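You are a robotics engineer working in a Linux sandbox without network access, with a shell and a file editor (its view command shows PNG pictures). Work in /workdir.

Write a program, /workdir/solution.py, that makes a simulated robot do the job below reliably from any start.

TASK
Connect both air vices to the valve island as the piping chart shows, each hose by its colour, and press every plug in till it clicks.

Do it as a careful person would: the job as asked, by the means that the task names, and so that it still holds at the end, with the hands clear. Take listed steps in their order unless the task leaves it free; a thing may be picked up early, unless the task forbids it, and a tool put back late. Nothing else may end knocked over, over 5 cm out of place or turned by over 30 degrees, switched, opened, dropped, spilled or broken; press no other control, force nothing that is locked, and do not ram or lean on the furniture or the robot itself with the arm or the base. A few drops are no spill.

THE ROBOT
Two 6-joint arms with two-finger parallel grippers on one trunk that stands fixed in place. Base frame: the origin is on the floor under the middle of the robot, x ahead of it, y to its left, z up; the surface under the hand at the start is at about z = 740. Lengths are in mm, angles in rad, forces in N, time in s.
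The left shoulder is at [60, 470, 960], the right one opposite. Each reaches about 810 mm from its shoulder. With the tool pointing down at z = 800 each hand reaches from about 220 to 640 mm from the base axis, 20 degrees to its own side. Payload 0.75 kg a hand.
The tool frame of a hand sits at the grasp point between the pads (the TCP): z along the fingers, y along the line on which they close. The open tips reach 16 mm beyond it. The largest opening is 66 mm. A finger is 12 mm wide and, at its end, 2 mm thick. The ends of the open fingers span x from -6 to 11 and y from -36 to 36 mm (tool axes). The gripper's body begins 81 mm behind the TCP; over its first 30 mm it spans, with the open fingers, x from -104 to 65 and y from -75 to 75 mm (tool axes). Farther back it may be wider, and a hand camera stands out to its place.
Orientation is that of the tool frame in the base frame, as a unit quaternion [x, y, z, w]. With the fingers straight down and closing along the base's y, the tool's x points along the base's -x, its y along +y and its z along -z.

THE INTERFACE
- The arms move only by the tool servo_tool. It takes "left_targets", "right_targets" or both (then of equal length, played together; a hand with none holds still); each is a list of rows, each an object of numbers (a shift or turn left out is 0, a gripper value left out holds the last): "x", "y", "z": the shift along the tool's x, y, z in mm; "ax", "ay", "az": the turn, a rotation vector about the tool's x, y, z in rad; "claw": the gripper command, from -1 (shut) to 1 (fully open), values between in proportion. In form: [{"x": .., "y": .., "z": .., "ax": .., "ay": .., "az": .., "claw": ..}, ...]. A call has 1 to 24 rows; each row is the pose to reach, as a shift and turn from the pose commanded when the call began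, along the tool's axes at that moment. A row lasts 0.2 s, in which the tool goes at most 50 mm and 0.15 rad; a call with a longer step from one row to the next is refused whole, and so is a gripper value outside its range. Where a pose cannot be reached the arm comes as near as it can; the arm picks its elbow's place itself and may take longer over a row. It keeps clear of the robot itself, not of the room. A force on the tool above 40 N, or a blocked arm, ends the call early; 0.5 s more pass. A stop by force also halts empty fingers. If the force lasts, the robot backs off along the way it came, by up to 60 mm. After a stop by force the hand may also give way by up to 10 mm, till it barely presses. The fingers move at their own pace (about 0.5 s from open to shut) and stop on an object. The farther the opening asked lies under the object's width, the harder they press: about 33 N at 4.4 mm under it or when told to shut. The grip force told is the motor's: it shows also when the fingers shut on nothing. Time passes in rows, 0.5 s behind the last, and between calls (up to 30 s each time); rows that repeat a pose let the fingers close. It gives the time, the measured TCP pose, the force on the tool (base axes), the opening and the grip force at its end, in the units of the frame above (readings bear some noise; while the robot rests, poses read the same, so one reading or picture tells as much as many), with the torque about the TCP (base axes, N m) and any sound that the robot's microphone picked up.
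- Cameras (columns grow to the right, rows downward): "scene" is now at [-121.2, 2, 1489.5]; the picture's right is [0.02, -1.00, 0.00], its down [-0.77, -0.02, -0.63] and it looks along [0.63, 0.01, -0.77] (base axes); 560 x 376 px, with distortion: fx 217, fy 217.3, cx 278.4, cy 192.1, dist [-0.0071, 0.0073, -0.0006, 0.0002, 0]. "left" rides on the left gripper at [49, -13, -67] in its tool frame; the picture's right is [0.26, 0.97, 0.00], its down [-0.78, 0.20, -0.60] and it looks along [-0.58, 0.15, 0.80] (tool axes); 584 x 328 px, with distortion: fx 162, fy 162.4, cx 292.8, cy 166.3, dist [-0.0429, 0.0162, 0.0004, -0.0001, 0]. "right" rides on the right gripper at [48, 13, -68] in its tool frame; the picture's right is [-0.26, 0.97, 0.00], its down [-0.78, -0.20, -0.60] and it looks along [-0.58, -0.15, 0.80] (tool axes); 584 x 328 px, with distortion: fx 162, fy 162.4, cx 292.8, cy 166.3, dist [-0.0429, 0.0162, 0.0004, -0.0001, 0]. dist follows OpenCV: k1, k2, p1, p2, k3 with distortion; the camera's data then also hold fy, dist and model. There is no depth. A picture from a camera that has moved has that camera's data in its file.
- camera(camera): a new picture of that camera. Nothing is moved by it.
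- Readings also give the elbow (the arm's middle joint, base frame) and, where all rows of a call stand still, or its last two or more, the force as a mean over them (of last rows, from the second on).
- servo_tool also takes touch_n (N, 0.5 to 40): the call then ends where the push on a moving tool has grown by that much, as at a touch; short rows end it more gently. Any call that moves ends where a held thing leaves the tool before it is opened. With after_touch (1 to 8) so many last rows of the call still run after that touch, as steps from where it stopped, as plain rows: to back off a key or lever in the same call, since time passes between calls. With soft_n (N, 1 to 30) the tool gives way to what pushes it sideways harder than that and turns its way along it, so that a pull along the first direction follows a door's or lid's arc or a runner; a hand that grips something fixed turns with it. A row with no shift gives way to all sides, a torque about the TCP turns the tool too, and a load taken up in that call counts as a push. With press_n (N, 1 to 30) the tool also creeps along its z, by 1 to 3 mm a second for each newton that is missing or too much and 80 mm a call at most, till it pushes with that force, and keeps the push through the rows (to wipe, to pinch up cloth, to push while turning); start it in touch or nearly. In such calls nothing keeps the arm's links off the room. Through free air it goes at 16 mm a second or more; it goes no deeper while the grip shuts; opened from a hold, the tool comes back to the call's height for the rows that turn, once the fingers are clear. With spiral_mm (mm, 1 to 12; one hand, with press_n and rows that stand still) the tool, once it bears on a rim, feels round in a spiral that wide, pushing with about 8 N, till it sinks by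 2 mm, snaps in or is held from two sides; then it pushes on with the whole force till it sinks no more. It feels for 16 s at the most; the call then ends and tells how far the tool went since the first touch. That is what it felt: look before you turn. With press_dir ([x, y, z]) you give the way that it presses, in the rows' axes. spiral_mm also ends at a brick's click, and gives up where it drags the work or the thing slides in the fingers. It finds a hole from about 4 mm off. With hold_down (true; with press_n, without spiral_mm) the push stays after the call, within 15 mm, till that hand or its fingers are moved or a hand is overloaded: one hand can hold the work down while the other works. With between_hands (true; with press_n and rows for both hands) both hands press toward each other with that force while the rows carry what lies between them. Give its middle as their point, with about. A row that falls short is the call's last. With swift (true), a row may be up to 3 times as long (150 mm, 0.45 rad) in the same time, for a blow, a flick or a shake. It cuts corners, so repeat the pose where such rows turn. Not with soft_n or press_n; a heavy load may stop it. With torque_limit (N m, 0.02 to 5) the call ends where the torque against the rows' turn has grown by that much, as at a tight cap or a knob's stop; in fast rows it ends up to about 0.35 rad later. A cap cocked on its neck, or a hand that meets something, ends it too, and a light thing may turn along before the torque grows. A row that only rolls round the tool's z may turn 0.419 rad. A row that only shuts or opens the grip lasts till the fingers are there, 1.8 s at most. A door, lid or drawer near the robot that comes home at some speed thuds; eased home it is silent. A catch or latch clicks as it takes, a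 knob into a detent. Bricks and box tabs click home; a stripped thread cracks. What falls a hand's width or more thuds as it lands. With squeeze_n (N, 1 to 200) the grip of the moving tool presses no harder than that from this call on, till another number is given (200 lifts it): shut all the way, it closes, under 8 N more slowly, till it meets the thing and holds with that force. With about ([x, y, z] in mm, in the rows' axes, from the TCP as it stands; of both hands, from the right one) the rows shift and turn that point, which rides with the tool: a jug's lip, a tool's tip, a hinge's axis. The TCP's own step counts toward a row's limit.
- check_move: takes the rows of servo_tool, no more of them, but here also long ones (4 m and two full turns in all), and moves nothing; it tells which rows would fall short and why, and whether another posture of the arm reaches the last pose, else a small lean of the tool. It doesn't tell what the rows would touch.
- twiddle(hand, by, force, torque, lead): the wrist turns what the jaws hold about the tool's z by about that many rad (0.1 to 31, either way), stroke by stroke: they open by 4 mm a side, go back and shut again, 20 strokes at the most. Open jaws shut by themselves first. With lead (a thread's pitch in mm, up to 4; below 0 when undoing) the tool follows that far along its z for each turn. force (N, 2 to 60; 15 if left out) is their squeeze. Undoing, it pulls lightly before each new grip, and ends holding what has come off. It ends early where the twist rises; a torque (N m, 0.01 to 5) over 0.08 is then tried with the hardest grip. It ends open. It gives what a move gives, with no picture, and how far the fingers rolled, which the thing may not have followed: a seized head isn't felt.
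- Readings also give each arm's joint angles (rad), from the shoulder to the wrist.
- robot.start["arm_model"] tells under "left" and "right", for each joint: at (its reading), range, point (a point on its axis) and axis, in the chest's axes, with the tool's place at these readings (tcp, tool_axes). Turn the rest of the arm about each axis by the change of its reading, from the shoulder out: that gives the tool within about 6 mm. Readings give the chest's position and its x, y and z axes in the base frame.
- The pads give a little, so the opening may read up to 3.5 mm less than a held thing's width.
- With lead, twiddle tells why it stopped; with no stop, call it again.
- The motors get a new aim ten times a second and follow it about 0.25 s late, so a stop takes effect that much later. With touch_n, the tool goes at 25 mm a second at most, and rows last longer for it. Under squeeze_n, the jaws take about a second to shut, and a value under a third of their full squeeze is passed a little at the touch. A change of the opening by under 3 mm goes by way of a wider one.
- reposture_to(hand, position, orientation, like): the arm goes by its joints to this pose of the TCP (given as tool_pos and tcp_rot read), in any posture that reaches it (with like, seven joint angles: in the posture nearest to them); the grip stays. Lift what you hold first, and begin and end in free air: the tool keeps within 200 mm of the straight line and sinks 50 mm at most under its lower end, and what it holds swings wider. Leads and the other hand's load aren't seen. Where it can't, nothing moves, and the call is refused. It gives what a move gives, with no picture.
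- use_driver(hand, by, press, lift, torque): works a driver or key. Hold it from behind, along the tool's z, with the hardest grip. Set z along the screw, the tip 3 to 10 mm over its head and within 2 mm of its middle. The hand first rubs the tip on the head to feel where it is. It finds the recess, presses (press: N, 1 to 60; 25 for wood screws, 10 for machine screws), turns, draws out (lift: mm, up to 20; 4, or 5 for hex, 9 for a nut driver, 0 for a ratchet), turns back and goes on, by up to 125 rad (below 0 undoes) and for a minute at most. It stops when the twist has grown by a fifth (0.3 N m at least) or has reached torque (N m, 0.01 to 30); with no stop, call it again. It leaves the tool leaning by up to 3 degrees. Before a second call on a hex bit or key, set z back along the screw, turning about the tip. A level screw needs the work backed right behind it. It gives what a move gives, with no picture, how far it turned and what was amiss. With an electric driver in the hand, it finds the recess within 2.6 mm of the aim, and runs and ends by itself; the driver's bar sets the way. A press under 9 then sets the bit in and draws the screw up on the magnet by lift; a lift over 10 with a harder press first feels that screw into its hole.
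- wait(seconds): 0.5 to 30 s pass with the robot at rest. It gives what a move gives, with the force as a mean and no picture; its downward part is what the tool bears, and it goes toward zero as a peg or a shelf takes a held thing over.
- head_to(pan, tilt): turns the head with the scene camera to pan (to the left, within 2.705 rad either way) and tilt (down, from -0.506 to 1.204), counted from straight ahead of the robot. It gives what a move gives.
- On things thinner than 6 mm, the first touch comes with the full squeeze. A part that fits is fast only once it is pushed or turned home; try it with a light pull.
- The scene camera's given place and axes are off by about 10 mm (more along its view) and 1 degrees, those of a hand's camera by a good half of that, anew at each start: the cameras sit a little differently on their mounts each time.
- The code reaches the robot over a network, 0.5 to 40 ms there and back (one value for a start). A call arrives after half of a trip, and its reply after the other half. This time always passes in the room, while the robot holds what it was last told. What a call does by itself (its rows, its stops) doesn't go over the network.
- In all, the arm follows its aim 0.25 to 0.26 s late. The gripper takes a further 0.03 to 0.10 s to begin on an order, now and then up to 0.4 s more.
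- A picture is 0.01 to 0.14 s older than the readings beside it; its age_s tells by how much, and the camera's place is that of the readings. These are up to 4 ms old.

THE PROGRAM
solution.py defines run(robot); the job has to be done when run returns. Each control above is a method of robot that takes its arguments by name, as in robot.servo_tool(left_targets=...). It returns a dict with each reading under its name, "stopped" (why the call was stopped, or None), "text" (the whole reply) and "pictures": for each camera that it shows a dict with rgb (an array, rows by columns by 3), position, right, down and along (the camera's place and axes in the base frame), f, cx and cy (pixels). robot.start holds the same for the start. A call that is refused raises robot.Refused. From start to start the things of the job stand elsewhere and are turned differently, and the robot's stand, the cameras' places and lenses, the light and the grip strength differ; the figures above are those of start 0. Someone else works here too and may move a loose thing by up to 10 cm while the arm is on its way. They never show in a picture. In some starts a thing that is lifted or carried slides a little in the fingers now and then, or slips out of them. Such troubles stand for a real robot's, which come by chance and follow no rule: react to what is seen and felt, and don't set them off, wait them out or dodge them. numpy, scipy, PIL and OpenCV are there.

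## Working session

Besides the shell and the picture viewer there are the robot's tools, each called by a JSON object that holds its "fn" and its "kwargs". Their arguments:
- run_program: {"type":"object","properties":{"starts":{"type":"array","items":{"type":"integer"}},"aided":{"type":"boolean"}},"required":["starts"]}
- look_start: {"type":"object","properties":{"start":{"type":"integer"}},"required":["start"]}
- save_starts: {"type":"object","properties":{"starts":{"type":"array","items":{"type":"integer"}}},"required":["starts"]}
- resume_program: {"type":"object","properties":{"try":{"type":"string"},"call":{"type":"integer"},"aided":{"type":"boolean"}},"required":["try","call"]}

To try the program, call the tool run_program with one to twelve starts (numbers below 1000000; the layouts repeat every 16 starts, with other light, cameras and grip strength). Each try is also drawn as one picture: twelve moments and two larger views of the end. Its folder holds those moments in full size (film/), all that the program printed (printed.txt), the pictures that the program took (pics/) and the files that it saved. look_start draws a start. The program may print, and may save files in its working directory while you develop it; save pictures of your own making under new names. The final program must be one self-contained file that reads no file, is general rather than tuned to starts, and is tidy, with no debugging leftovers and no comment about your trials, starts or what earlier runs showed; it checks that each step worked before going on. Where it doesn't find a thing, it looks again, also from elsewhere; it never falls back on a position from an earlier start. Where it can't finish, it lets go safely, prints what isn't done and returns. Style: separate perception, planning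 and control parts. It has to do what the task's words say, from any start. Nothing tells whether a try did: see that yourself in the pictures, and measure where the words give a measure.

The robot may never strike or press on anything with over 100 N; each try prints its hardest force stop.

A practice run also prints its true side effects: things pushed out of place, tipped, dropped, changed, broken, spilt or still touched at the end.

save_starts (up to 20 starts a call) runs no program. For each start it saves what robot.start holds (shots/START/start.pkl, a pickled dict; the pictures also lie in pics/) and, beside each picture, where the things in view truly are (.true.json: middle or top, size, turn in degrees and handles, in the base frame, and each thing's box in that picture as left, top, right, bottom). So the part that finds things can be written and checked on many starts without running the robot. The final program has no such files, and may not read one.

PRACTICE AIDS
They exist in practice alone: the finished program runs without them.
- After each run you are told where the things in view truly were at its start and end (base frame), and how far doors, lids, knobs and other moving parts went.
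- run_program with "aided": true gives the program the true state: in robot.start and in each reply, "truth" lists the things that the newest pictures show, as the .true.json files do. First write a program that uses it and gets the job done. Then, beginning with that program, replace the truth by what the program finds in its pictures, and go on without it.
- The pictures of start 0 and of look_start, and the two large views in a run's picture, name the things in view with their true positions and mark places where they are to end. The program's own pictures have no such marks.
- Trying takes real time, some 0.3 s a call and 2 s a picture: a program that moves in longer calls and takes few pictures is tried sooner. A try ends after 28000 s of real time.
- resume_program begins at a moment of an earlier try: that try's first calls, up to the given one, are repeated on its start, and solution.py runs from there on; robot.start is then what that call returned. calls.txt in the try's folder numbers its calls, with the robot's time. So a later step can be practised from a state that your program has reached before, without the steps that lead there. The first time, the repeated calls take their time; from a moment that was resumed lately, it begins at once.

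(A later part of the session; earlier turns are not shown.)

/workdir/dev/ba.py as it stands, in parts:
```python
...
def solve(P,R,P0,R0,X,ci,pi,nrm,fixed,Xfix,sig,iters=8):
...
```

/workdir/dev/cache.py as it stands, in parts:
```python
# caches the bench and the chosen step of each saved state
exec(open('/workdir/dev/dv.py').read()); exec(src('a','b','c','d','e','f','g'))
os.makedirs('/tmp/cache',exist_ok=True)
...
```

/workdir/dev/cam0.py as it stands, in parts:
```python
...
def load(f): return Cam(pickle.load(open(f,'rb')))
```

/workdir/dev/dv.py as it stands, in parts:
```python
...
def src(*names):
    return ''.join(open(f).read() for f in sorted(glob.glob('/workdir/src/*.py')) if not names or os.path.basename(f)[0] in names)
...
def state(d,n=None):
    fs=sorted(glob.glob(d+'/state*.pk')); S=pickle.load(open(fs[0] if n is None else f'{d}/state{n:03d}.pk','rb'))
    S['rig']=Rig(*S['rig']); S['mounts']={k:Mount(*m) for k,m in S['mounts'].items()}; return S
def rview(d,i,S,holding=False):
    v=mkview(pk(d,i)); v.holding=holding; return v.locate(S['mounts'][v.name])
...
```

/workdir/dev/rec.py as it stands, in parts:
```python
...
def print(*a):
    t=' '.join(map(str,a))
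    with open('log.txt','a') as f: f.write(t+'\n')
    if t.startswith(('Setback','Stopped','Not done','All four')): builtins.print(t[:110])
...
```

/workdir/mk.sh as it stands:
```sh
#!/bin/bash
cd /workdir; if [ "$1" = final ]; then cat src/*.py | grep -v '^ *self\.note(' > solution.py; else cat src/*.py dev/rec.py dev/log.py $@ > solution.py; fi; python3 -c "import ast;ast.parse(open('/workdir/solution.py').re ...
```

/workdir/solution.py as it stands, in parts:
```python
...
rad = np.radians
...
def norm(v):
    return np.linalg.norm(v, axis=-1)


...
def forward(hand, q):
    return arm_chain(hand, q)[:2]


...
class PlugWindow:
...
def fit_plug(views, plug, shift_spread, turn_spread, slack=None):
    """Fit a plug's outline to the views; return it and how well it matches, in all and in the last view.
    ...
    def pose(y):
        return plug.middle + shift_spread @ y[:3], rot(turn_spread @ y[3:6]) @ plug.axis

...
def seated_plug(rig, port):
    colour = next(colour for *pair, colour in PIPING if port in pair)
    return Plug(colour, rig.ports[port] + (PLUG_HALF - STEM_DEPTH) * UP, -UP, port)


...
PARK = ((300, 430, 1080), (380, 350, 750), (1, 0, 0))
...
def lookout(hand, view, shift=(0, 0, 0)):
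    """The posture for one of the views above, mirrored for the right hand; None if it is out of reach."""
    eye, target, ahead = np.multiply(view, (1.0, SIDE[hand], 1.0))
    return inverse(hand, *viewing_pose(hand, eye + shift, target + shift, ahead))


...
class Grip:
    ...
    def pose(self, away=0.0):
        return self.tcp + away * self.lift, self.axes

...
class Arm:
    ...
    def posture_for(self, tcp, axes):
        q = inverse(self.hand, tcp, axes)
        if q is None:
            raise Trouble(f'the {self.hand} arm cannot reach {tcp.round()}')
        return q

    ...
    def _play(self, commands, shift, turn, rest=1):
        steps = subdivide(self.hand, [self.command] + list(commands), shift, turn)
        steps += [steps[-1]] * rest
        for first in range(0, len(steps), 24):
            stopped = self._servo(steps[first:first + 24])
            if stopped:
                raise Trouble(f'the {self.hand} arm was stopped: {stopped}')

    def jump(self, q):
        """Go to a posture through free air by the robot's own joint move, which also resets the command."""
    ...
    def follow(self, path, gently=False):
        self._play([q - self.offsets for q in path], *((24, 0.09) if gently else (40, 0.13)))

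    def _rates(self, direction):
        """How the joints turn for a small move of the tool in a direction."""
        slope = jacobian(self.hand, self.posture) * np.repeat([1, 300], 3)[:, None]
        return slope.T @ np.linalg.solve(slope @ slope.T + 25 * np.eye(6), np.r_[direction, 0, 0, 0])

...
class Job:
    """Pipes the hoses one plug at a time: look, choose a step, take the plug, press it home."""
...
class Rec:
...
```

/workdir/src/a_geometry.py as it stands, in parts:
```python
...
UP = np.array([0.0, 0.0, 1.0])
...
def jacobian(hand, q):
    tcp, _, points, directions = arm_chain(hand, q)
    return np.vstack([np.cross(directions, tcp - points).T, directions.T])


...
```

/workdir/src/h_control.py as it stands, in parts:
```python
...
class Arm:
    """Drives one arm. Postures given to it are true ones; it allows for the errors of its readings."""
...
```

View /workdir/v/a.png

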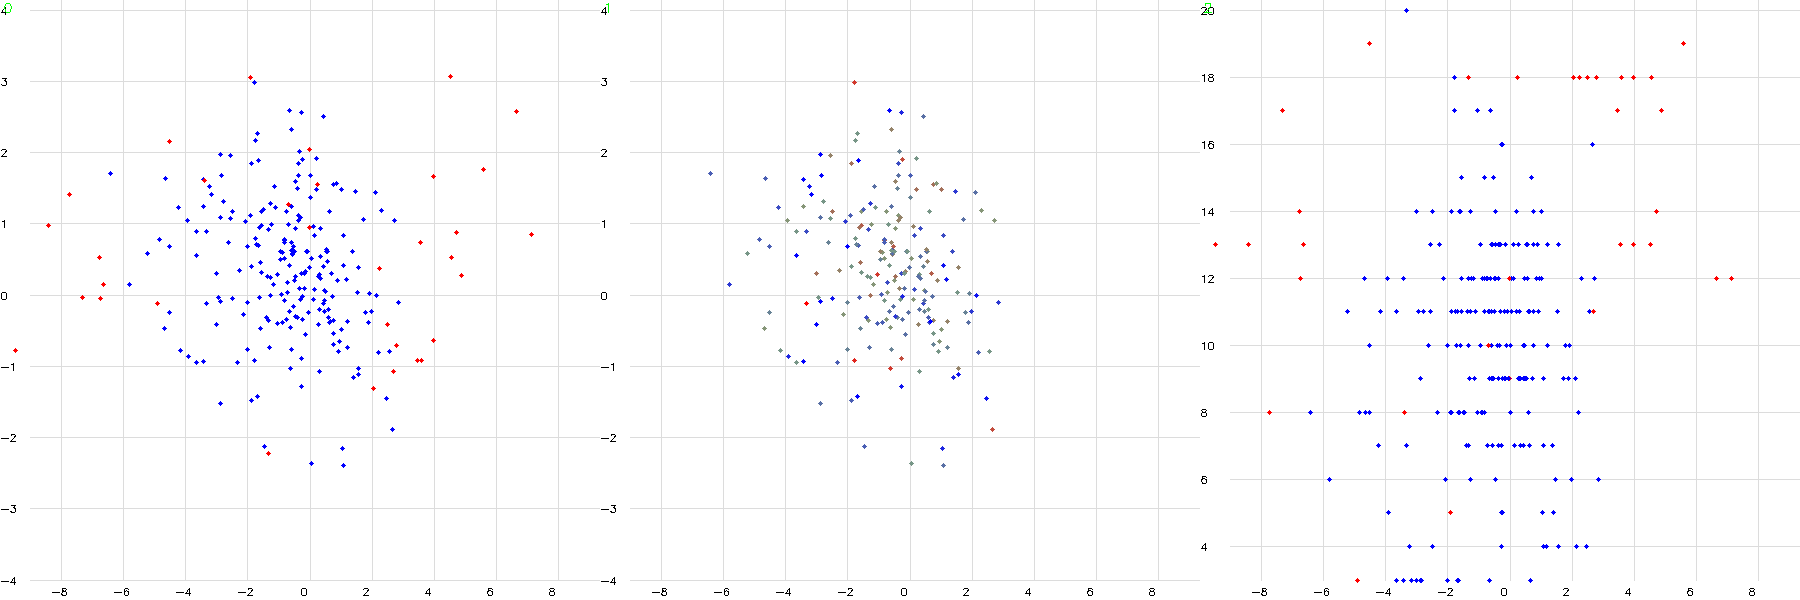

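```bash
cd /workdir && grep -n -A16 "p190 t" runs/019_start43/log.txt | cut -c1-260 | head -40; echo; grep -n -A9 "\] over" runs/019_start39/log.txt | grep -A14 "p102 t" | cut -c1-260 | head -20; python3 - <<'E'
import pickle,numpy as np
np.set_printoptions(suppress=True,linewidth=220,precision=1)
for r in pickle.load(open('/tmp/tries.pk','rb')):
    if not r['ok'] and r['tr']==0 and abs(r['tl'])<15: print(r['run'],r['i'],r['hand'],'w',r['w'],'tl',round(r['tl']),'true',r['true'],'felt',r['fe'],'went',r['went'],'dt',r['dt'],'q',r['q'].round(2).tolist())
E
```

```text
160:[712 p190 t1337] hold held [ 2.19  0.   10.71] lean 15.0 y -0.00 world [ 504.58 -304.69  861.39] tilt 0 true[ 511. -295.  864.] tilt 1 match 0.75 w 15.1
161:[712 p190 t1337] mouth shift [-1.24  2.32 -1.23] at [ 503.46 -303.14  821.77]
162:[717 p190 t1346] over tip-mouth(fwd,left,up) [-0.4   0.13  6.18] tilt 0 w 15.1
163:[718 p190 t1356] felt tip-mouth(fwd,left,up) [-1.39 -1.45 -6.64] tilt 4 w 14.8 F [0.8, -0.5, -2.3] click False the right tool went since the first touch: [-2.8, -4.0, -6.3] stopped in row 4 (right hand): it sank and bears again, or is held from two
164:[723 p190 t1361] pressed tip-mouth(fwd,left,up) [ -1.7   -0.75 -12.31] tilt 3 w 14.8 F [11.7, 2.8, 26.1] click False 
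165-    call 724 servo_tool ['heard: snap', 'stopped in row 5 (right hand): the force on the tool passed its limit at 40 N (the readings are from after the stop); the commanded pose is now the measured one']
166-Setback: the right arm was stopped: stopped in row 5 (right hand): the force on the tool passed its limit at 40 N (the readings are from after the stop); the commanded pose is now the measured one.
167-    call 726 servo_tool ['heard: pop']
168-[778 p207 t1432] look views 17 seated [0.93, 0.94, 0.95, 0.88, 0.82, 0.94] b0.78 [ 242 -191  748]90 [430 178 748]90 | b0.72 CLAMP 1 A1 | y0.78 B1 OPEN 1 | y0.75 B2 OPEN 2
169-[778 p207 t1432] step blue [ 242. -191.  748.] -> CLAMP 2 right lean 35 side [ 0.16 -0.04  0.99] w 34.0 reach 6.3 heading -10 cost 6.3
170-[780 p208 t1446] aim [ 242.76 -191.54  748.97] tilt 88 ax [-0.24 -0.97  0.04] true[ 246. -186.  748.] tilt 90 match 0.85 rev 0.69
171-[783 p209 t1450] aim [ 242.95 -190.97  749.33] tilt 87 ax [-0.23 -0.97  0.04] true[ 246. -186.  748.] tilt 90 match 0.88 rev 0.75
172-[786 p209 t1457] down err(tool) [1.49 0.44 2.71] dz -1.3 reach 6.3 lean 35 w 33.8
173-[787 p209 t1458] shut held [ 0.45 -0.   10.09] lean 35.5 y -0.00 w 16.6
174-[792 p210 t1470] hold held [-0.44 -0.   10.21] lean 35.5 y -0.00 world [ 506.1  -305.08  877.24] tilt 0 true[ 511. -295.  879.] tilt 1 match 0.76 w 16.6
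175-[794 p211 t1472] hold held [-0.63  0.   10.47] lean 35.5 y -0.00 world [ 504.66 -305.18  861.11] tilt 0 true[ 510. -295.  863.] tilt 1 match 0.76 w 16.6
176-[794 p211 t1472] mouth shift [-0.28  1.39 -0.74] at [ 504.41 -304.07  822.26]
177-[797 p211 t1478] over tip-mouth(fwd,left,up) [-0.66 -0.31  6.28] tilt 0 w 16.6
178-    call 798 servo_tool ['heard: snap']
179-[798 p211 t1486] felt tip-mouth(fwd,left,up) [  0.13  -0.4  -11.21] tilt 1 w 16.6 F [-0.8, 0.9, 2.2] click True the right tool went since the first touch: [0.1, 0.2, -5.6] stopped in row 4 (right hand): it sank and bears again, or is held from two
180-[800 p211 t1489] pressed tip-mouth(fwd,left,up) [  0.13  -0.17 -12.35] tilt 1 w 16.4 F [-1.4, -1.8, 17.5] click True 

81:[363 p102 t646] over tip-mouth(fwd,left,up) [-1.99  0.39  3.98] tilt 0 w 14.8
82-[364 p102 t664] felt tip-mouth(fwd,left,up) [-4.19 -0.48 -4.23] tilt 2 w 14.8 F [4.6, -9.4, 9.9] click False the left tool went since the first touch: [-5.0, 0.0, -4.5]
83-[369 p102 t669] pressed tip-mouth(fwd,left,up) [ -9.15   2.23 -15.62] tilt 1 w 14.8 F [7.7, -10.6, 37.1] click False 
84-    call 370 servo_tool ['stopped in row 2 (left hand): the force on the tool passed its limit at 40 N (the readings are from after the stop); the commanded pose is now the measured one']
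85-Setback: the left arm was stopped: stopped in row 2 (left hand): the force on the tool passed its limit at 40 N (the readings are from after the stop); the commanded pose is now the measured one.
86-[422 p119 t734] look views 17 seated [0.95, 0.93, 0.75, 0.88, 0.94] b0.76 CLAMP 1 [284  44 756]49 | b0.78 CLAMP 2 A2 | y0.69 [236 255 748]90 [ 298 -164  748]90 | y0.71 B2 OPEN 2
87-[422 p119 t734] step blue [284.  44. 756.] -> A1 left lean 35 side [-0.66  0.18  0.73] w 34.0 reach 11.0 heading 0 cost 5.0
88-[424 p120 t754] aim [284.11  44.11 756.5 ] tilt 49 ax [-0.75 -0.09 -0.65] true[286.  42. 757.] tilt 48 match 0.76 rev 0.57
89-[428 p121 t761] aim [284.42  44.29 756.49] tilt 49 ax [-0.75 -0.1  -0.65] true[286.  42. 757.] tilt 48 match 0.82 rev 0.69
90-[433 p121 t772] down err(tool) [ 0.35 -0.03 -0.24] dz 0.2 reach 11.0 lean 35 w 33.9
--
95:[446 p123 t796] over tip-mouth(fwd,left,up) [-0.5   0.29  6.  ] tilt 0 w 16.4
96-    call 447 servo_tool ['heard: snap']
97-[447 p123 t809] felt tip-mouth(fwd,left,up) [  1.73  -0.25 -10.97] tilt 2 w 14.8 F [0.3, -0.6, 0.7] click True the left tool went since the first touch: [0.1, 0.5, -5.9] stopped in row 4 (left hand): it sank and bears again, or is held from two 
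98-[449 p123 t812] pressed tip-mouth(fwd,left,up) [  1.93  -0.5  -11.83] tilt 2 w 14.8 F [-1.9, 2.4, 19.4] click True 
99-A blue plug has clicked into A1.
100-[475 p132 t843] look views 9 seated [0.88, 0.9, 0.92, 0.88, 0.79, 0.91] b0.69 A1 CLAMP 1 | b0.66 CLAMP 2 A2 | y0.75 [ 298 -164  748]90 [235 255 748]90 | y0.62 B2 OPEN 2
014_start6 63 right w 17.1 tl 1 true [3.6 0.7 4.9] felt [ 3.4 -0.2 -6.3] went [ 1.2  1.4 -7.9] dt 13 q [0.35, 0.61, 1.8, 2.0, 0.65, -2.44]
017_start13 159 left w 17.0 tl -6 true [-6.6  0.1  6.1] felt [-10.1   2.  -10.1] went [-11.    1.8 -11.3] dt 13 q [0.72, 0.44, 1.96, -1.64, 0.65, 2.22]
017_start14 115 right w 17.1 tl -1 true [ 2.1 -1.3  3.9] felt [ 3.3  2.6 -0.7] went [-0.3  1.7 -2.6] dt 18 q [0.75, 0.66, 1.68, -1.82, 0.69, 2.26]
017_start14 140 right w 17.1 tl 0 true [ 2.8 -0.7  5.7] felt [ 2.3 -2.6 -0. ] went [-0.5 -3.3 -1.6] dt 18 q [0.75, 0.66, 1.68, -1.82, 0.68, 2.25]
017_start5 50 right w 15.2 tl 0 true [ 2.5 -0.4  5.8] felt [ 2.1  0.5 -0.1] went [-0.8 -1.6 -0.8] dt 18 q [1.01, 0.81, 1.47, -1.64, 0.89, 2.12]
017_start8 37 left w 17.1 tl 0 true [-0.   2.   5.8] felt [-0.8 -0.7 -7.8] went [-3.7  0.  -8.7] dt 12 q [0.1, 0.43, 2.16, 2.43, 0.64, -2.7]
017_start8 62 right w 18.8 tl -1 true [-1.9  3.   5.6] felt [-1.   0.5 -6.8] went [-3.7 -1.1 -8.2] dt 5 q [0.67, 0.55, 1.89, -2.05, 0.69, 2.47]
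019_start32 37 right w 17.2 tl 0 true [0.3 1.5 6.2] felt [ 6.4  7.7 -3. ] went [ 3.4  5.6 -3.6] dt 18 q [0.76, 0.47, 2.07, -2.05, 0.78, 2.54]
019_start38 115 right w 16.9 tl -1 true [-1.3 -2.2  3.1] felt [-1.5 -4.2  0.7] went [-1.8 -3.  -0.7] dt 18 q [0.83, 0.71, 1.57, -1.83, 0.63, 2.15]
019_start43 37 right w 16.6 tl -5 true [-4.5  2.2  7.7] felt [-11.6  -1.  -12.2] went [ -8.3  -9.9 -12.4] dt 19 q [0.07, 0.33, 2.15, 1.91, 0.6, -2.31]
019_start43 88 right w 16.9 tl 10 true [ 4.7  0.9 10.3] felt [ -0.2  17.4 -15.4] went [  0.5  15.6 -13.2] dt 14 q [0.6, 0.49, 2.25, -2.17, 0.98, 2.88]
019_start43 139 left w 14.9 tl -7 true [-7.7  1.4  3.1] felt [ 6.6  0.2 -1.3] went [ 4.   0.5 -6.6] dt 8 q [0.83, 0.58, 2.06, -2.3, 0.96, 2.69]
019_start43 190 right w 15.1 tl 0 true [-0.7  1.3  7.6] felt [-1.4 -1.4 -6.6] went [-2.8 -4.  -6.3] dt 10 q [0.62, 0.48, 2.28, -2.18, 1.02, 2.9]
019_start44 71 right w 14.8 tl 0 true [2.2 0.4 5.9] felt [ 2.  -0.3  0.2] went [ 0.7 -0.5 -0.3] dt 18 q [1.04, 1.04, 0.84, -0.95, 0.97, 1.5]
```

```bash
cd /workdir && cat > /tmp/a.py <<'E'
exec(open('/workdir/dev/dv.py').read()); exec(src('a','b','c','d','e','f','g','h'))
import re
R=pickle.load(open('/tmp/tries.pk','rb')); out=[]
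for r in R:
    if r['tr']: continue
    q=r['q']; J=jacobian(r['hand'],q); s=J*np.repeat([1,300],3)[:,None]; rates=s.T@np.linalg.solve(s@s.T+25*np.eye(6),np.r_[-UP,0,0,0]); sense=np.where(rates>=0,1,-1)
    d=J[:3]@(-1.2*sense*Arm.PLAY)
    L=open(f"/workdir/runs/{r['run']}/log.txt").read(); calls=[int(x) for x in re.findall(r'\[(\d+) p%d t\d+\] (?:mouth|over)'%r['i'],L)]
    out.append((r['run'],r['i'],r['hand'],calls[1]-calls[0],r['ov'],d,sense,rates*1000,q))
n=np.array([o[3] for o in out]); print(np.bincount(n))
import collections
C=collections.defaultdict(list)
for o in out: C[tuple(o[6][:3])].append(o[3])
for k,v in C.items(): print(k,len(v),np.mean(v).round(1))
for o in out:
    if abs(o[4][2]-6)>1.2 or abs(o[4][1])>1.2 or o[5][2]<3: print(*o[:4],'over',o[4],'backoff',o[5],'rates',o[7],'q',o[8])
E
OMP_NUM_THREADS=1 python3 /tmp/a.py; ls /tmp/cache | wc -l
```

```text
[  0  28  26  28  20  21 107]
(np.int64(1), np.int64(1), np.int64(-1)) 39 4.8
(np.int64(-1), np.int64(1), np.int64(-1)) 9 4.8
(np.int64(-1), np.int64(1), np.int64(1)) 146 4.2
(np.int64(1), np.int64(1), np.int64(1)) 36 4.0
014_start0 87 left 6 over [ 0.84 -1.21  5.44] backoff [ 2.12 -6.11 19.49] rates [-0.    2.09  0.03 -2.24 -0.48  3.05] q [ 0.94  0.71  1.54 -1.34  0.74  1.85]
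014_start0 108 left 6 over [-1.19  1.08  7.36] backoff [ 6.18 -2.69 14.12] rates [ 0.    2.77  0.28 -3.64  0.24  4.74] q [ 0.55  0.35  2.14 -1.65  0.69  2.22]
014_start0 129 left 6 over [-0.34  1.06  4.44] backoff [ 5.91 -3.19 15.42] rates [ 0.    2.65  0.28 -4.2   0.5   5.1 ] q [ 0.66  0.38  2.08 -1.74  0.6   2.2 ]
014_start2 50 left 6 over [-0.51  1.47  7.05] backoff [ 2.11 -6.37 19.11] rates [-0.    2.06  0.03 -2.04 -0.7   2.84] q [ 0.94  0.72  1.51 -1.23  0.77  1.99]
014_start2 121 right 6 over [0.88 1.99 8.49] backoff [ 0.63  5.99 20.41] rates [-0.    1.83  0.07 -1.39 -0.84  2.2 ] q [ 0.99  0.89  1.16 -1.12  0.89  1.78]
014_start9 37 left 6 over [-0.38  2.4   5.16] backoff [ 3.7  -5.44 19.08] rates [-0.    2.2   0.27  3.54 -0.19 -4.31] q [ 0.26  0.54  1.77  1.49  0.61 -2.06]
014_start9 76 left 6 over [ 0.34 -0.85  7.22] backoff [ 0.89 -5.76 21.48] rates [-0.    1.81  0.04 -1.61 -0.76  2.33] q [ 0.94  0.93  1.08 -1.15  0.8   1.59]
014_start9 128 right 6 over [-0.2  -1.62  4.73] backoff [ 0.58  5.74 21.83] rates [-0.    1.73  0.1  -1.47 -0.9   2.17] q [ 0.93  0.99  0.96 -1.06  0.82  1.6 ]
017_start1 101 right 6 over [ 0.28 -1.56  7.15] backoff [ 6.32  2.15 15.2 ] rates [-0.    2.62  0.27  3.76  0.32 -4.73] q [ 0.16  0.39  2.06  1.68  0.65 -2.34]
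017_start1 140 left 6 over [0.41 0.02 3.36] backoff [-0.61 -5.81 19.18] rates [-0.    1.7   0.08 -0.47 -0.97  1.57] q [ 1.03  1.05  0.85 -1.    1.27  1.77]
017_start1 153 right 6 over [0.76 1.32 7.19] backoff [-1.26 -4.21  6.72] rates [ 0.    2.83 -0.09 -2.57  1.79  3.3 ] q [ 0.74  0.47  2.07 -2.28  0.68  2.57]
017_start12 63 right 6 over [-0.56  1.23  4.99] backoff [ 6.09  1.98 15.34] rates [-0.    2.65  0.3   3.96  0.59 -4.91] q [ 0.13  0.37  2.08  1.77  0.63 -2.31]
017_start14 37 left 6 over [-0.03  0.32  3.48] backoff [ 6.69 -1.23 16.05] rates [-0.    2.49  0.21  3.59  0.21 -4.49] q [ 0.01  0.45  1.96  1.65  0.64 -2.15]
017_start14 115 right 6 over [ 0.73 -0.42  4.58] backoff [-0.65 -3.18  8.21] rates [ 0.    2.28 -0.09 -2.58  0.55  3.34] q [ 0.75  0.66  1.68 -1.82  0.69  2.26]
017_start4 300 left 6 over [-0.89 -1.27  6.61] backoff [ 0.91 -6.01 20.37] rates [-0.    1.9   0.04 -1.66 -0.71  2.45] q [ 1.    0.84  1.27 -1.19  0.83  1.79]
017_start5 127 left 6 over [-0.35 -1.42  6.25] backoff [-0.47 -5.9  19.25] rates [-0.    1.71  0.1  -0.56 -0.99  1.62] q [ 1.03  1.01  0.91 -0.99  1.22  1.78]
018_start20 50 left 6 over [-0.75  2.08  6.37] backoff [ 6.64 -1.37 18.93] rates [ 0.    2.28  0.03 -2.83 -0.12  3.65] q [ 0.88  0.61  1.73 -1.52  0.68  2.14]
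018_start20 63 right 6 over [-1.39 -1.44  6.57] backoff [ 2.3   5.58 19.45] rates [-0.    2.06  0.28 -2.95 -0.47  3.73] q [ 0.9   0.61  1.64 -1.37  0.66  1.83]
018_start21 37 right 6 over [-1.95 -0.27  7.62] backoff [ 6.33  2.27 15.11] rates [-0.    2.6   0.28  3.63  0.17 -4.63] q [ 0.19  0.39  2.05  1.63  0.67 -2.27]
018_start21 76 left 6 over [-0.88 -1.28  9.25] backoff [ 2.28 -6.14 19.35] rates [-0.    2.1   0.05 -2.32 -0.51  3.12] q [ 0.93  0.69  1.56 -1.33  0.73  1.94]
018_start30 115 right 6 over [-1.88 -0.86  4.12] backoff [-0.68 -3.16  8.21] rates [ 0.    2.29 -0.08 -2.64  0.54  3.39] q [ 0.74  0.65  1.69 -1.82  0.68  2.27]
018_start31 63 right 6 over [-2.16 -1.89  6.49] backoff [ 5.68  3.34 16.93] rates [-0.    2.37  0.27  3.87  0.22 -4.68] q [ 0.34  0.47  1.9   1.65  0.6  -2.09]
019_start32 94 right 6 over [-0.67  0.44  7.92] backoff [ 0.55  5.87 20.49] rates [-0.    1.85  0.05 -1.46 -0.74  2.28] q [ 1.02  0.88  1.19 -1.17  0.88  1.72]
019_start32 133 left 6 over [-0.72  0.73  4.72] backoff [ 2.15 -6.1  19.49] rates [-0.    2.09  0.04 -2.28 -0.49  3.08] q [ 0.94  0.7   1.54 -1.34  0.74  1.86]
019_start33 63 right 6 over [-2.58 -0.19  3.86] backoff [ 5.49  3.64 16.7 ] rates [ 0.    2.39  0.28 -3.8   0.2   4.64] q [ 0.77  0.46  1.92 -1.64  0.61  2.06]
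019_start34 102 left 6 over [-1.37  1.18  4.12] backoff [ 0.2  -6.11 21.08] rates [-0.    1.77  0.07 -1.37 -0.94  2.1 ] q [ 1.04  0.95  1.04 -1.04  0.86  1.69]
019_start35 63 right 6 over [-1.19  1.73  4.3 ] backoff [ 6.31  2.08 15.08] rates [-0.    2.66  0.28  3.88  0.39 -4.85] q [ 0.15  0.37  2.08  1.7   0.64 -2.3 ]
019_start38 63 left 6 over [-0.18 -1.01  4.39] backoff [ 4.74 -4.46 17.92] rates [-0.    2.38  0.26  3.39 -0.05 -4.3 ] q [ 0.07  0.47  1.91  1.55  0.66 -2.11]
019_start38 115 right 6 over [-1.84 -2.54  4.01] backoff [-0.11 -3.06  8.83] rates [ 0.    2.18 -0.1  -2.75  0.54  3.4 ] q [ 0.83  0.71  1.57 -1.83  0.63  2.15]
019_start39 63 right 6 over [-0.42  2.29  6.72] backoff [-1.24 -3.89  6.72] rates [ 0.    2.74 -0.09 -2.64  1.22  3.53] q [ 0.77  0.49  2.02 -2.05  0.73  2.54]
019_start40 89 right 6 over [ 0.11 -1.91  8.35] backoff [ 3.62  5.18 18.78] rates [-0.    2.19  0.26  3.11 -0.28 -3.95] q [ 0.24  0.55  1.76  1.46  0.66 -1.98]
019_start41 76 left 6 over [ 0.28 -0.49  8.95] backoff [ 0.16 -5.72 21.  ] rates [-0.    1.74  0.02 -0.99 -0.86  1.83] q [ 0.96  1.03  0.89 -1.06  1.    1.6 ]
019_start42 37 left 6 over [-0.49  1.44  7.03] backoff [ 4.25 -5.04 18.44] rates [-0.    2.31  0.25  3.44 -0.09 -4.28] q [ 0.18  0.5   1.85  1.54  0.64 -2.13]
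019_start42 63 left 6 over [0.71 1.56 6.69] backoff [ 6.67 -1.36 16.18] rates [-0.    2.46  0.28  3.87  0.12 -4.73] q [ 0.04  0.44  1.96  1.62  0.61 -2.2 ]
019_start42 76 left 6 over [-1.4   0.56  3.36] backoff [ 1.99 -5.71 20.91] rates [-0.    1.95  0.02 -2.14 -0.5   2.86] q [ 0.87  0.81  1.33 -1.31  0.73  1.74]
019_start42 102 right 6 over [-0.92  1.4   5.53] backoff [-0.73 -3.49  8.18] rates [ 0.    2.38 -0.1  -3.16  1.09  3.74] q [ 0.74  0.62  1.76 -2.07  0.56  2.47]
019_start42 115 right 6 over [ 0.38 -1.31  7.44] backoff [ 3.77  5.24 18.92] rates [-0.    2.22  0.25  3.31 -0.14 -4.13] q [ 0.23  0.54  1.78  1.51  0.64 -2.  ]
019_start42 128 right 6 over [-2.98 -1.3   5.06] backoff [ 0.68  5.76 21.73] rates [-0.    1.77  0.04 -1.5  -0.82  2.2 ] q [ 0.94  0.97  1.   -1.1   0.82  1.63]
019_start43 113 left 6 over [-2.39  1.05  4.21] backoff [-0.21  3.48  7.78] rates [ 0.    2.35 -0.07 -2.33  0.6   3.2 ] q [ 0.93  0.62  1.75 -1.84  0.75  2.23]
019_start43 177 right 6 over [ 0.63 -1.37  4.99] backoff [ 2.1   6.37 19.41] rates [-0.    2.03  0.06 -2.15 -0.75  2.9 ] q [ 0.93  0.73  1.48 -1.2   0.74  1.97]
22
```

```bash
cd /workdir && cat > dev/e1.py <<'E'


def run(robot):
    robot=Rec(robot); job=Job(robot); out=[]
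    for hand,q in (('right',[0.83,0.71,1.57,-1.83,0.63,2.15]),('left',[0.93,0.69,1.56,-1.33,0.73,1.94])):
        a=job.arms[hand]; a.jump(lookout(hand,PARK)); tcp,axes=forward(hand,np.array(q)); q=a.posture_for(tcp+(-60,0,100),axes)
        a.follow([q]); sense=np.where(a._rates(-UP)>=0,1.,-1.)
        aim=q+0.7*sense*a.PLAY
        for mode,shares,rest in (('std',(2.2,2.2,1.2,0.5,0.2,0),1),('rest',(2.2,2.2,1.2,0.5,0.2,0),5),('slow',(3,3,3,2,1.4,1,0.7,0.5,0.35,0.22,0.12,0.05,0),2)):
            for k in range(5):
                a._play([aim-s*sense*a.PLAY for s in shares],30,0.1,rest)
                builtins.print(hand,mode,np.degrees(a.motors-q)*sense,a.pose[0]-forward(hand,q)[0])
        for k in range(8):
            a._play([aim+(k+1)*0.1*sense*rad(1)],30,0.1,1)
            builtins.print(hand,'creep',np.degrees(a.motors-q)*sense,a.pose[0]-forward(hand,q)[0])
        a.jump(lookout(hand,PARK))
E
cp solution.py /tmp/keep.py; ./mk.sh dev/e1.py
```

```text
1937 solution.py
```

{"fn": "run_program", "kwargs": {"starts": [38], "aided": true}}

```text
start 38: the program ran to its end; ended at 119 s after 52 calls; force stops 0; side effects: none; picture: runs/020_start38/film.png
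truly, at the start (base frame, mm): blue air hose middle [299.0, 170.0, 744.0]; blue hose plug middle [286.0, 382.0, 748.0], turned -145.0 degrees; blue hose plug middle [310.0, -43.0, 748.0], turned -123.0 degrees; yellow air hose middle [332.0, 47.0, 744.0]; yellow hose plug middle [346.0, 259.0, 748.0], turned -153.0 degrees; yellow hose plug middle [319.0, -166.0, 748.0], turned -152.0 degrees; blue air hose middle [451.0, 210.0, 748.0]; blue hose plug middle [465.0, 422.0, 748.0], turned -180.0 degrees; blue hose plug middle [422.0, -1.0, 748.0], turned -14.0 degrees; yellow air hose middle [417.0, 78.0, 744.0]; yellow hose plug middle [373.0, 287.0, 748.0], turned 177.0 degrees; yellow hose plug middle [445.0, -132.0, 748.0], turned 128.0 degrees; piping chart middle [784.0, 183.0, 873.0], turned -99.0 degrees
truly, at the end (base frame, mm): blue air hose middle [299.0, 170.0, 744.0]; blue hose plug middle [286.0, 382.0, 748.0], turned -145.0 degrees; blue hose plug middle [310.0, -43.0, 748.0], turned -123.0 degrees; yellow air hose middle [332.0, 47.0, 744.0]; yellow hose plug middle [346.0, 259.0, 748.0], turned -153.0 degrees; yellow hose plug middle [319.0, -166.0, 748.0], turned -152.0 degrees; blue air hose middle [451.0, 210.0, 748.0]; blue hose plug middle [465.0, 422.0, 748.0], turned -180.0 degrees; blue hose plug middle [422.0, -1.0, 748.0], turned -14.0 degrees; yellow air hose middle [417.0, 78.0, 744.0]; yellow hose plug middle [373.0, 287.0, 748.0], turned 177.0 degrees; yellow hose plug middle [445.0, -132.0, 748.0], turned 128.0 degrees
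3 -14.  ]
right slow [ 0.13  1.07  0.47 -0.09  0.2   0.22] [ -2.28  -0.04 -13.99]
right slow [-0.03  1.34  0.35 -0.11  0.29  0.25] [ -1.03  -0.56 -15.98]
right slow [ 0.05  1.18  0.35 -0.38  0.07 -0.  ] [ -1.5   -0.93 -14.59]
right slow [ 0.22  1.24  0.44 -0.07 -0.05  0.22] [ -2.5   -0.   -15.06]
right slow [ 0.09  1.23  0.34 -0.09  0.05  0.41] [ -1.53  -0.34 -14.52]
right creep [ 0.14  1.39  0.38 -0.27  0.09  0.23] [ -2.16  -0.13 -16.72]
right creep [ 0.3   1.41  0.58 -0.25  0.56  0.23] [ -4.17   1.77 -18.74]
right creep [ 0.44  1.56  0.62 -0.24  0.6   0.23] [ -5.24   2.78 -20.5 ]
right creep [0.61 1.64 0.68 0.03 0.57 0.52] [ -6.34   4.04 -21.14]
right creep [0.64 1.74 0.85 0.32 0.76 0.39] [ -6.99   4.53 -22.91]
right creep [0.74 1.74 1.05 0.33 0.77 0.63] [ -8.17   4.6  -24.19]
right creep [0.94 1.96 1.22 0.72 0.87 1.04] [ -9.8    6.07 -26.91]
right creep [1.01 1.97 1.33 1.01 0.87 1.45] [-10.3    6.49 -27.17]
left std [ 0.19  1.21  0.54 -0.24  0.43 -0.03] [ -0.77   2.45 -14.77]
left std [0.13 0.92 0.89 0.16 0.36 0.75] [ -1.33   3.42 -13.42]
left std [0.23 1.27 0.37 0.17 0.41 0.46] [  0.51   1.9  -13.51]
left std [0.01 1.33 0.56 0.05 0.37 0.48] [ -1.58   1.42 -15.39]
left std [0.14 1.09 0.67 0.16 0.33 0.46] [ -0.74   2.8  -13.62]
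left rest [ 0.1   1.25 -0.05 -0.53 -0.03 -0.16] [ -0.31   1.15 -12.13]
left rest [ 0.09  1.22  0.55 -0.01  0.44  0.25] [ -1.1    1.75 -14.54]
left rest [ 0.21  1.    0.75 -0.01  0.4   0.25] [ -0.73   3.38 -13.66]
left rest [ 0.24  1.25  0.66 -0.01  0.52  0.24] [ -0.46   2.85 -15.42]
left rest [ 0.02  1.06  0.66 -0.24  0.37  0.13] [ -2.14   2.   -14.15]
left slow [ 0.28  1.17  0.57 -0.13  0.47  0.14] [ -0.09   2.99 -14.44]
left slow [ 0.18  0.92  0.58 -0.23  0.36  0.12] [ -0.84   2.74 -12.41]
left slow [ 0.05  1.23  0.35 -0.1   0.11  0.45] [ -0.88   1.79 -13.38]
left slow [ 0.12  1.25  0.58 -0.11  0.42  0.23] [ -1.14   2.13 -15.13]
left slow [0.21 1.26 0.63 0.27 0.43 0.53] [ -0.1    2.75 -14.81]
left creep [ 0.33  1.29  0.65 -0.12  0.41  0.06] [  0.06   3.94 -15.95]
left creep [ 0.35  1.35  0.78 -0.13  0.42  0.12] [ -0.21   4.58 -17.27]
left creep [ 0.48  1.42  0.83 -0.    0.58  0.23] [  0.62   5.04 -18.03]
left creep [0.48 1.56 0.85 0.17 0.67 0.53] [  0.77   4.82 -19.09]
left creep [0.6  1.6  1.04 0.45 0.84 0.76] [  1.47   5.71 -20.04]
left creep [0.72 1.62 1.26 0.68 1.05 1.05] [  1.97   6.59 -21.16]
left creep [0.75 1.84 1.29 0.46 1.05 0.92] [  1.69   7.16 -23.8 ]
left creep [0.85 1.94 1.32 0.44 1.05 0.77] [  2.13   8.01 -24.92]
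```

```bash
cd /workdir && cp /tmp/keep.py solution.py; ls /tmp/cache | wc -l; cat /tmp/cache.log; cat > dev/s1.py <<'E'
# height of seated plugs as seen from the lookouts, against the truth
exec(open('/workdir/dev/dv.py').read()); exec(src('a','b','c','d'))
R=[]
for d in sum((sorted(glob.glob('/workdir/runs/'+g)) for g in sys.argv[1:]),[]):
    fs=sorted(glob.glob(d+'/state*.pk'))
    for f in fs[2::3]+fs[-1:]:
        n=int(f[-6:-3]); S=state(d,n); vs=[rview(d,j,S) for j in range(n-S['nv'],n)]; T=[np.array(t['centre']) for v in vs for t in v.d['truth'] or [] if 'plug' in t['name']]
        for port in S['filled']:
            p=seated_plug(S['rig'],port); t=min(T,key=lambda t:norm(t-p.middle))
            g,m,_=fit_plug(vs,p,np.diag([1.,1.,4.]),np.zeros((3,3)))
            R.append((d[-11:],n,port,g.middle[2]-p.middle[2],t[2]-p.middle[2],m))
pickle.dump(R,open('/tmp/s1.pk','wb'))
E=np.array([r[3]-r[4] for r in R]); print(len(E),E.mean(),E.std(),np.percentile(E,[0,1,10,50,90,99,100])); print(np.unique([r[4] for r in R],return_counts=True))
for r in R:
    if r[3]>2.3 or r[4]>1: print(r)
E
time OMP_NUM_THREADS=1 python3 dev/s1.py '019_*'
```

```text
49
268 -1.2493615789952177 0.6044831301752388 [-3.58 -2.9  -2.05 -1.19 -0.56 -0.03  0.44]
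(array([0., 1., 2., 4.]), array([229,  35,   2,   2]))
('019_start32', 158, 'A1', np.float64(0.17482158137670467), np.float64(2.0), np.float64(0.8514891560481705))
('019_start32', 184, 'A1', np.float64(-0.24248550205743413), np.float64(2.0), np.float64(0.8439262746017178))
('019_start45', 199, 'OPEN 1', np.float64(2.944228303935347), np.float64(4.0), np.float64(0.741668462908898))
('019_start45', 212, 'OPEN 1', np.float64(2.39903266926342), np.float64(4.0), np.float64(0.732571388962564))
real	0m55.180s
user	0m50.491s
sys	0m0.316s
```

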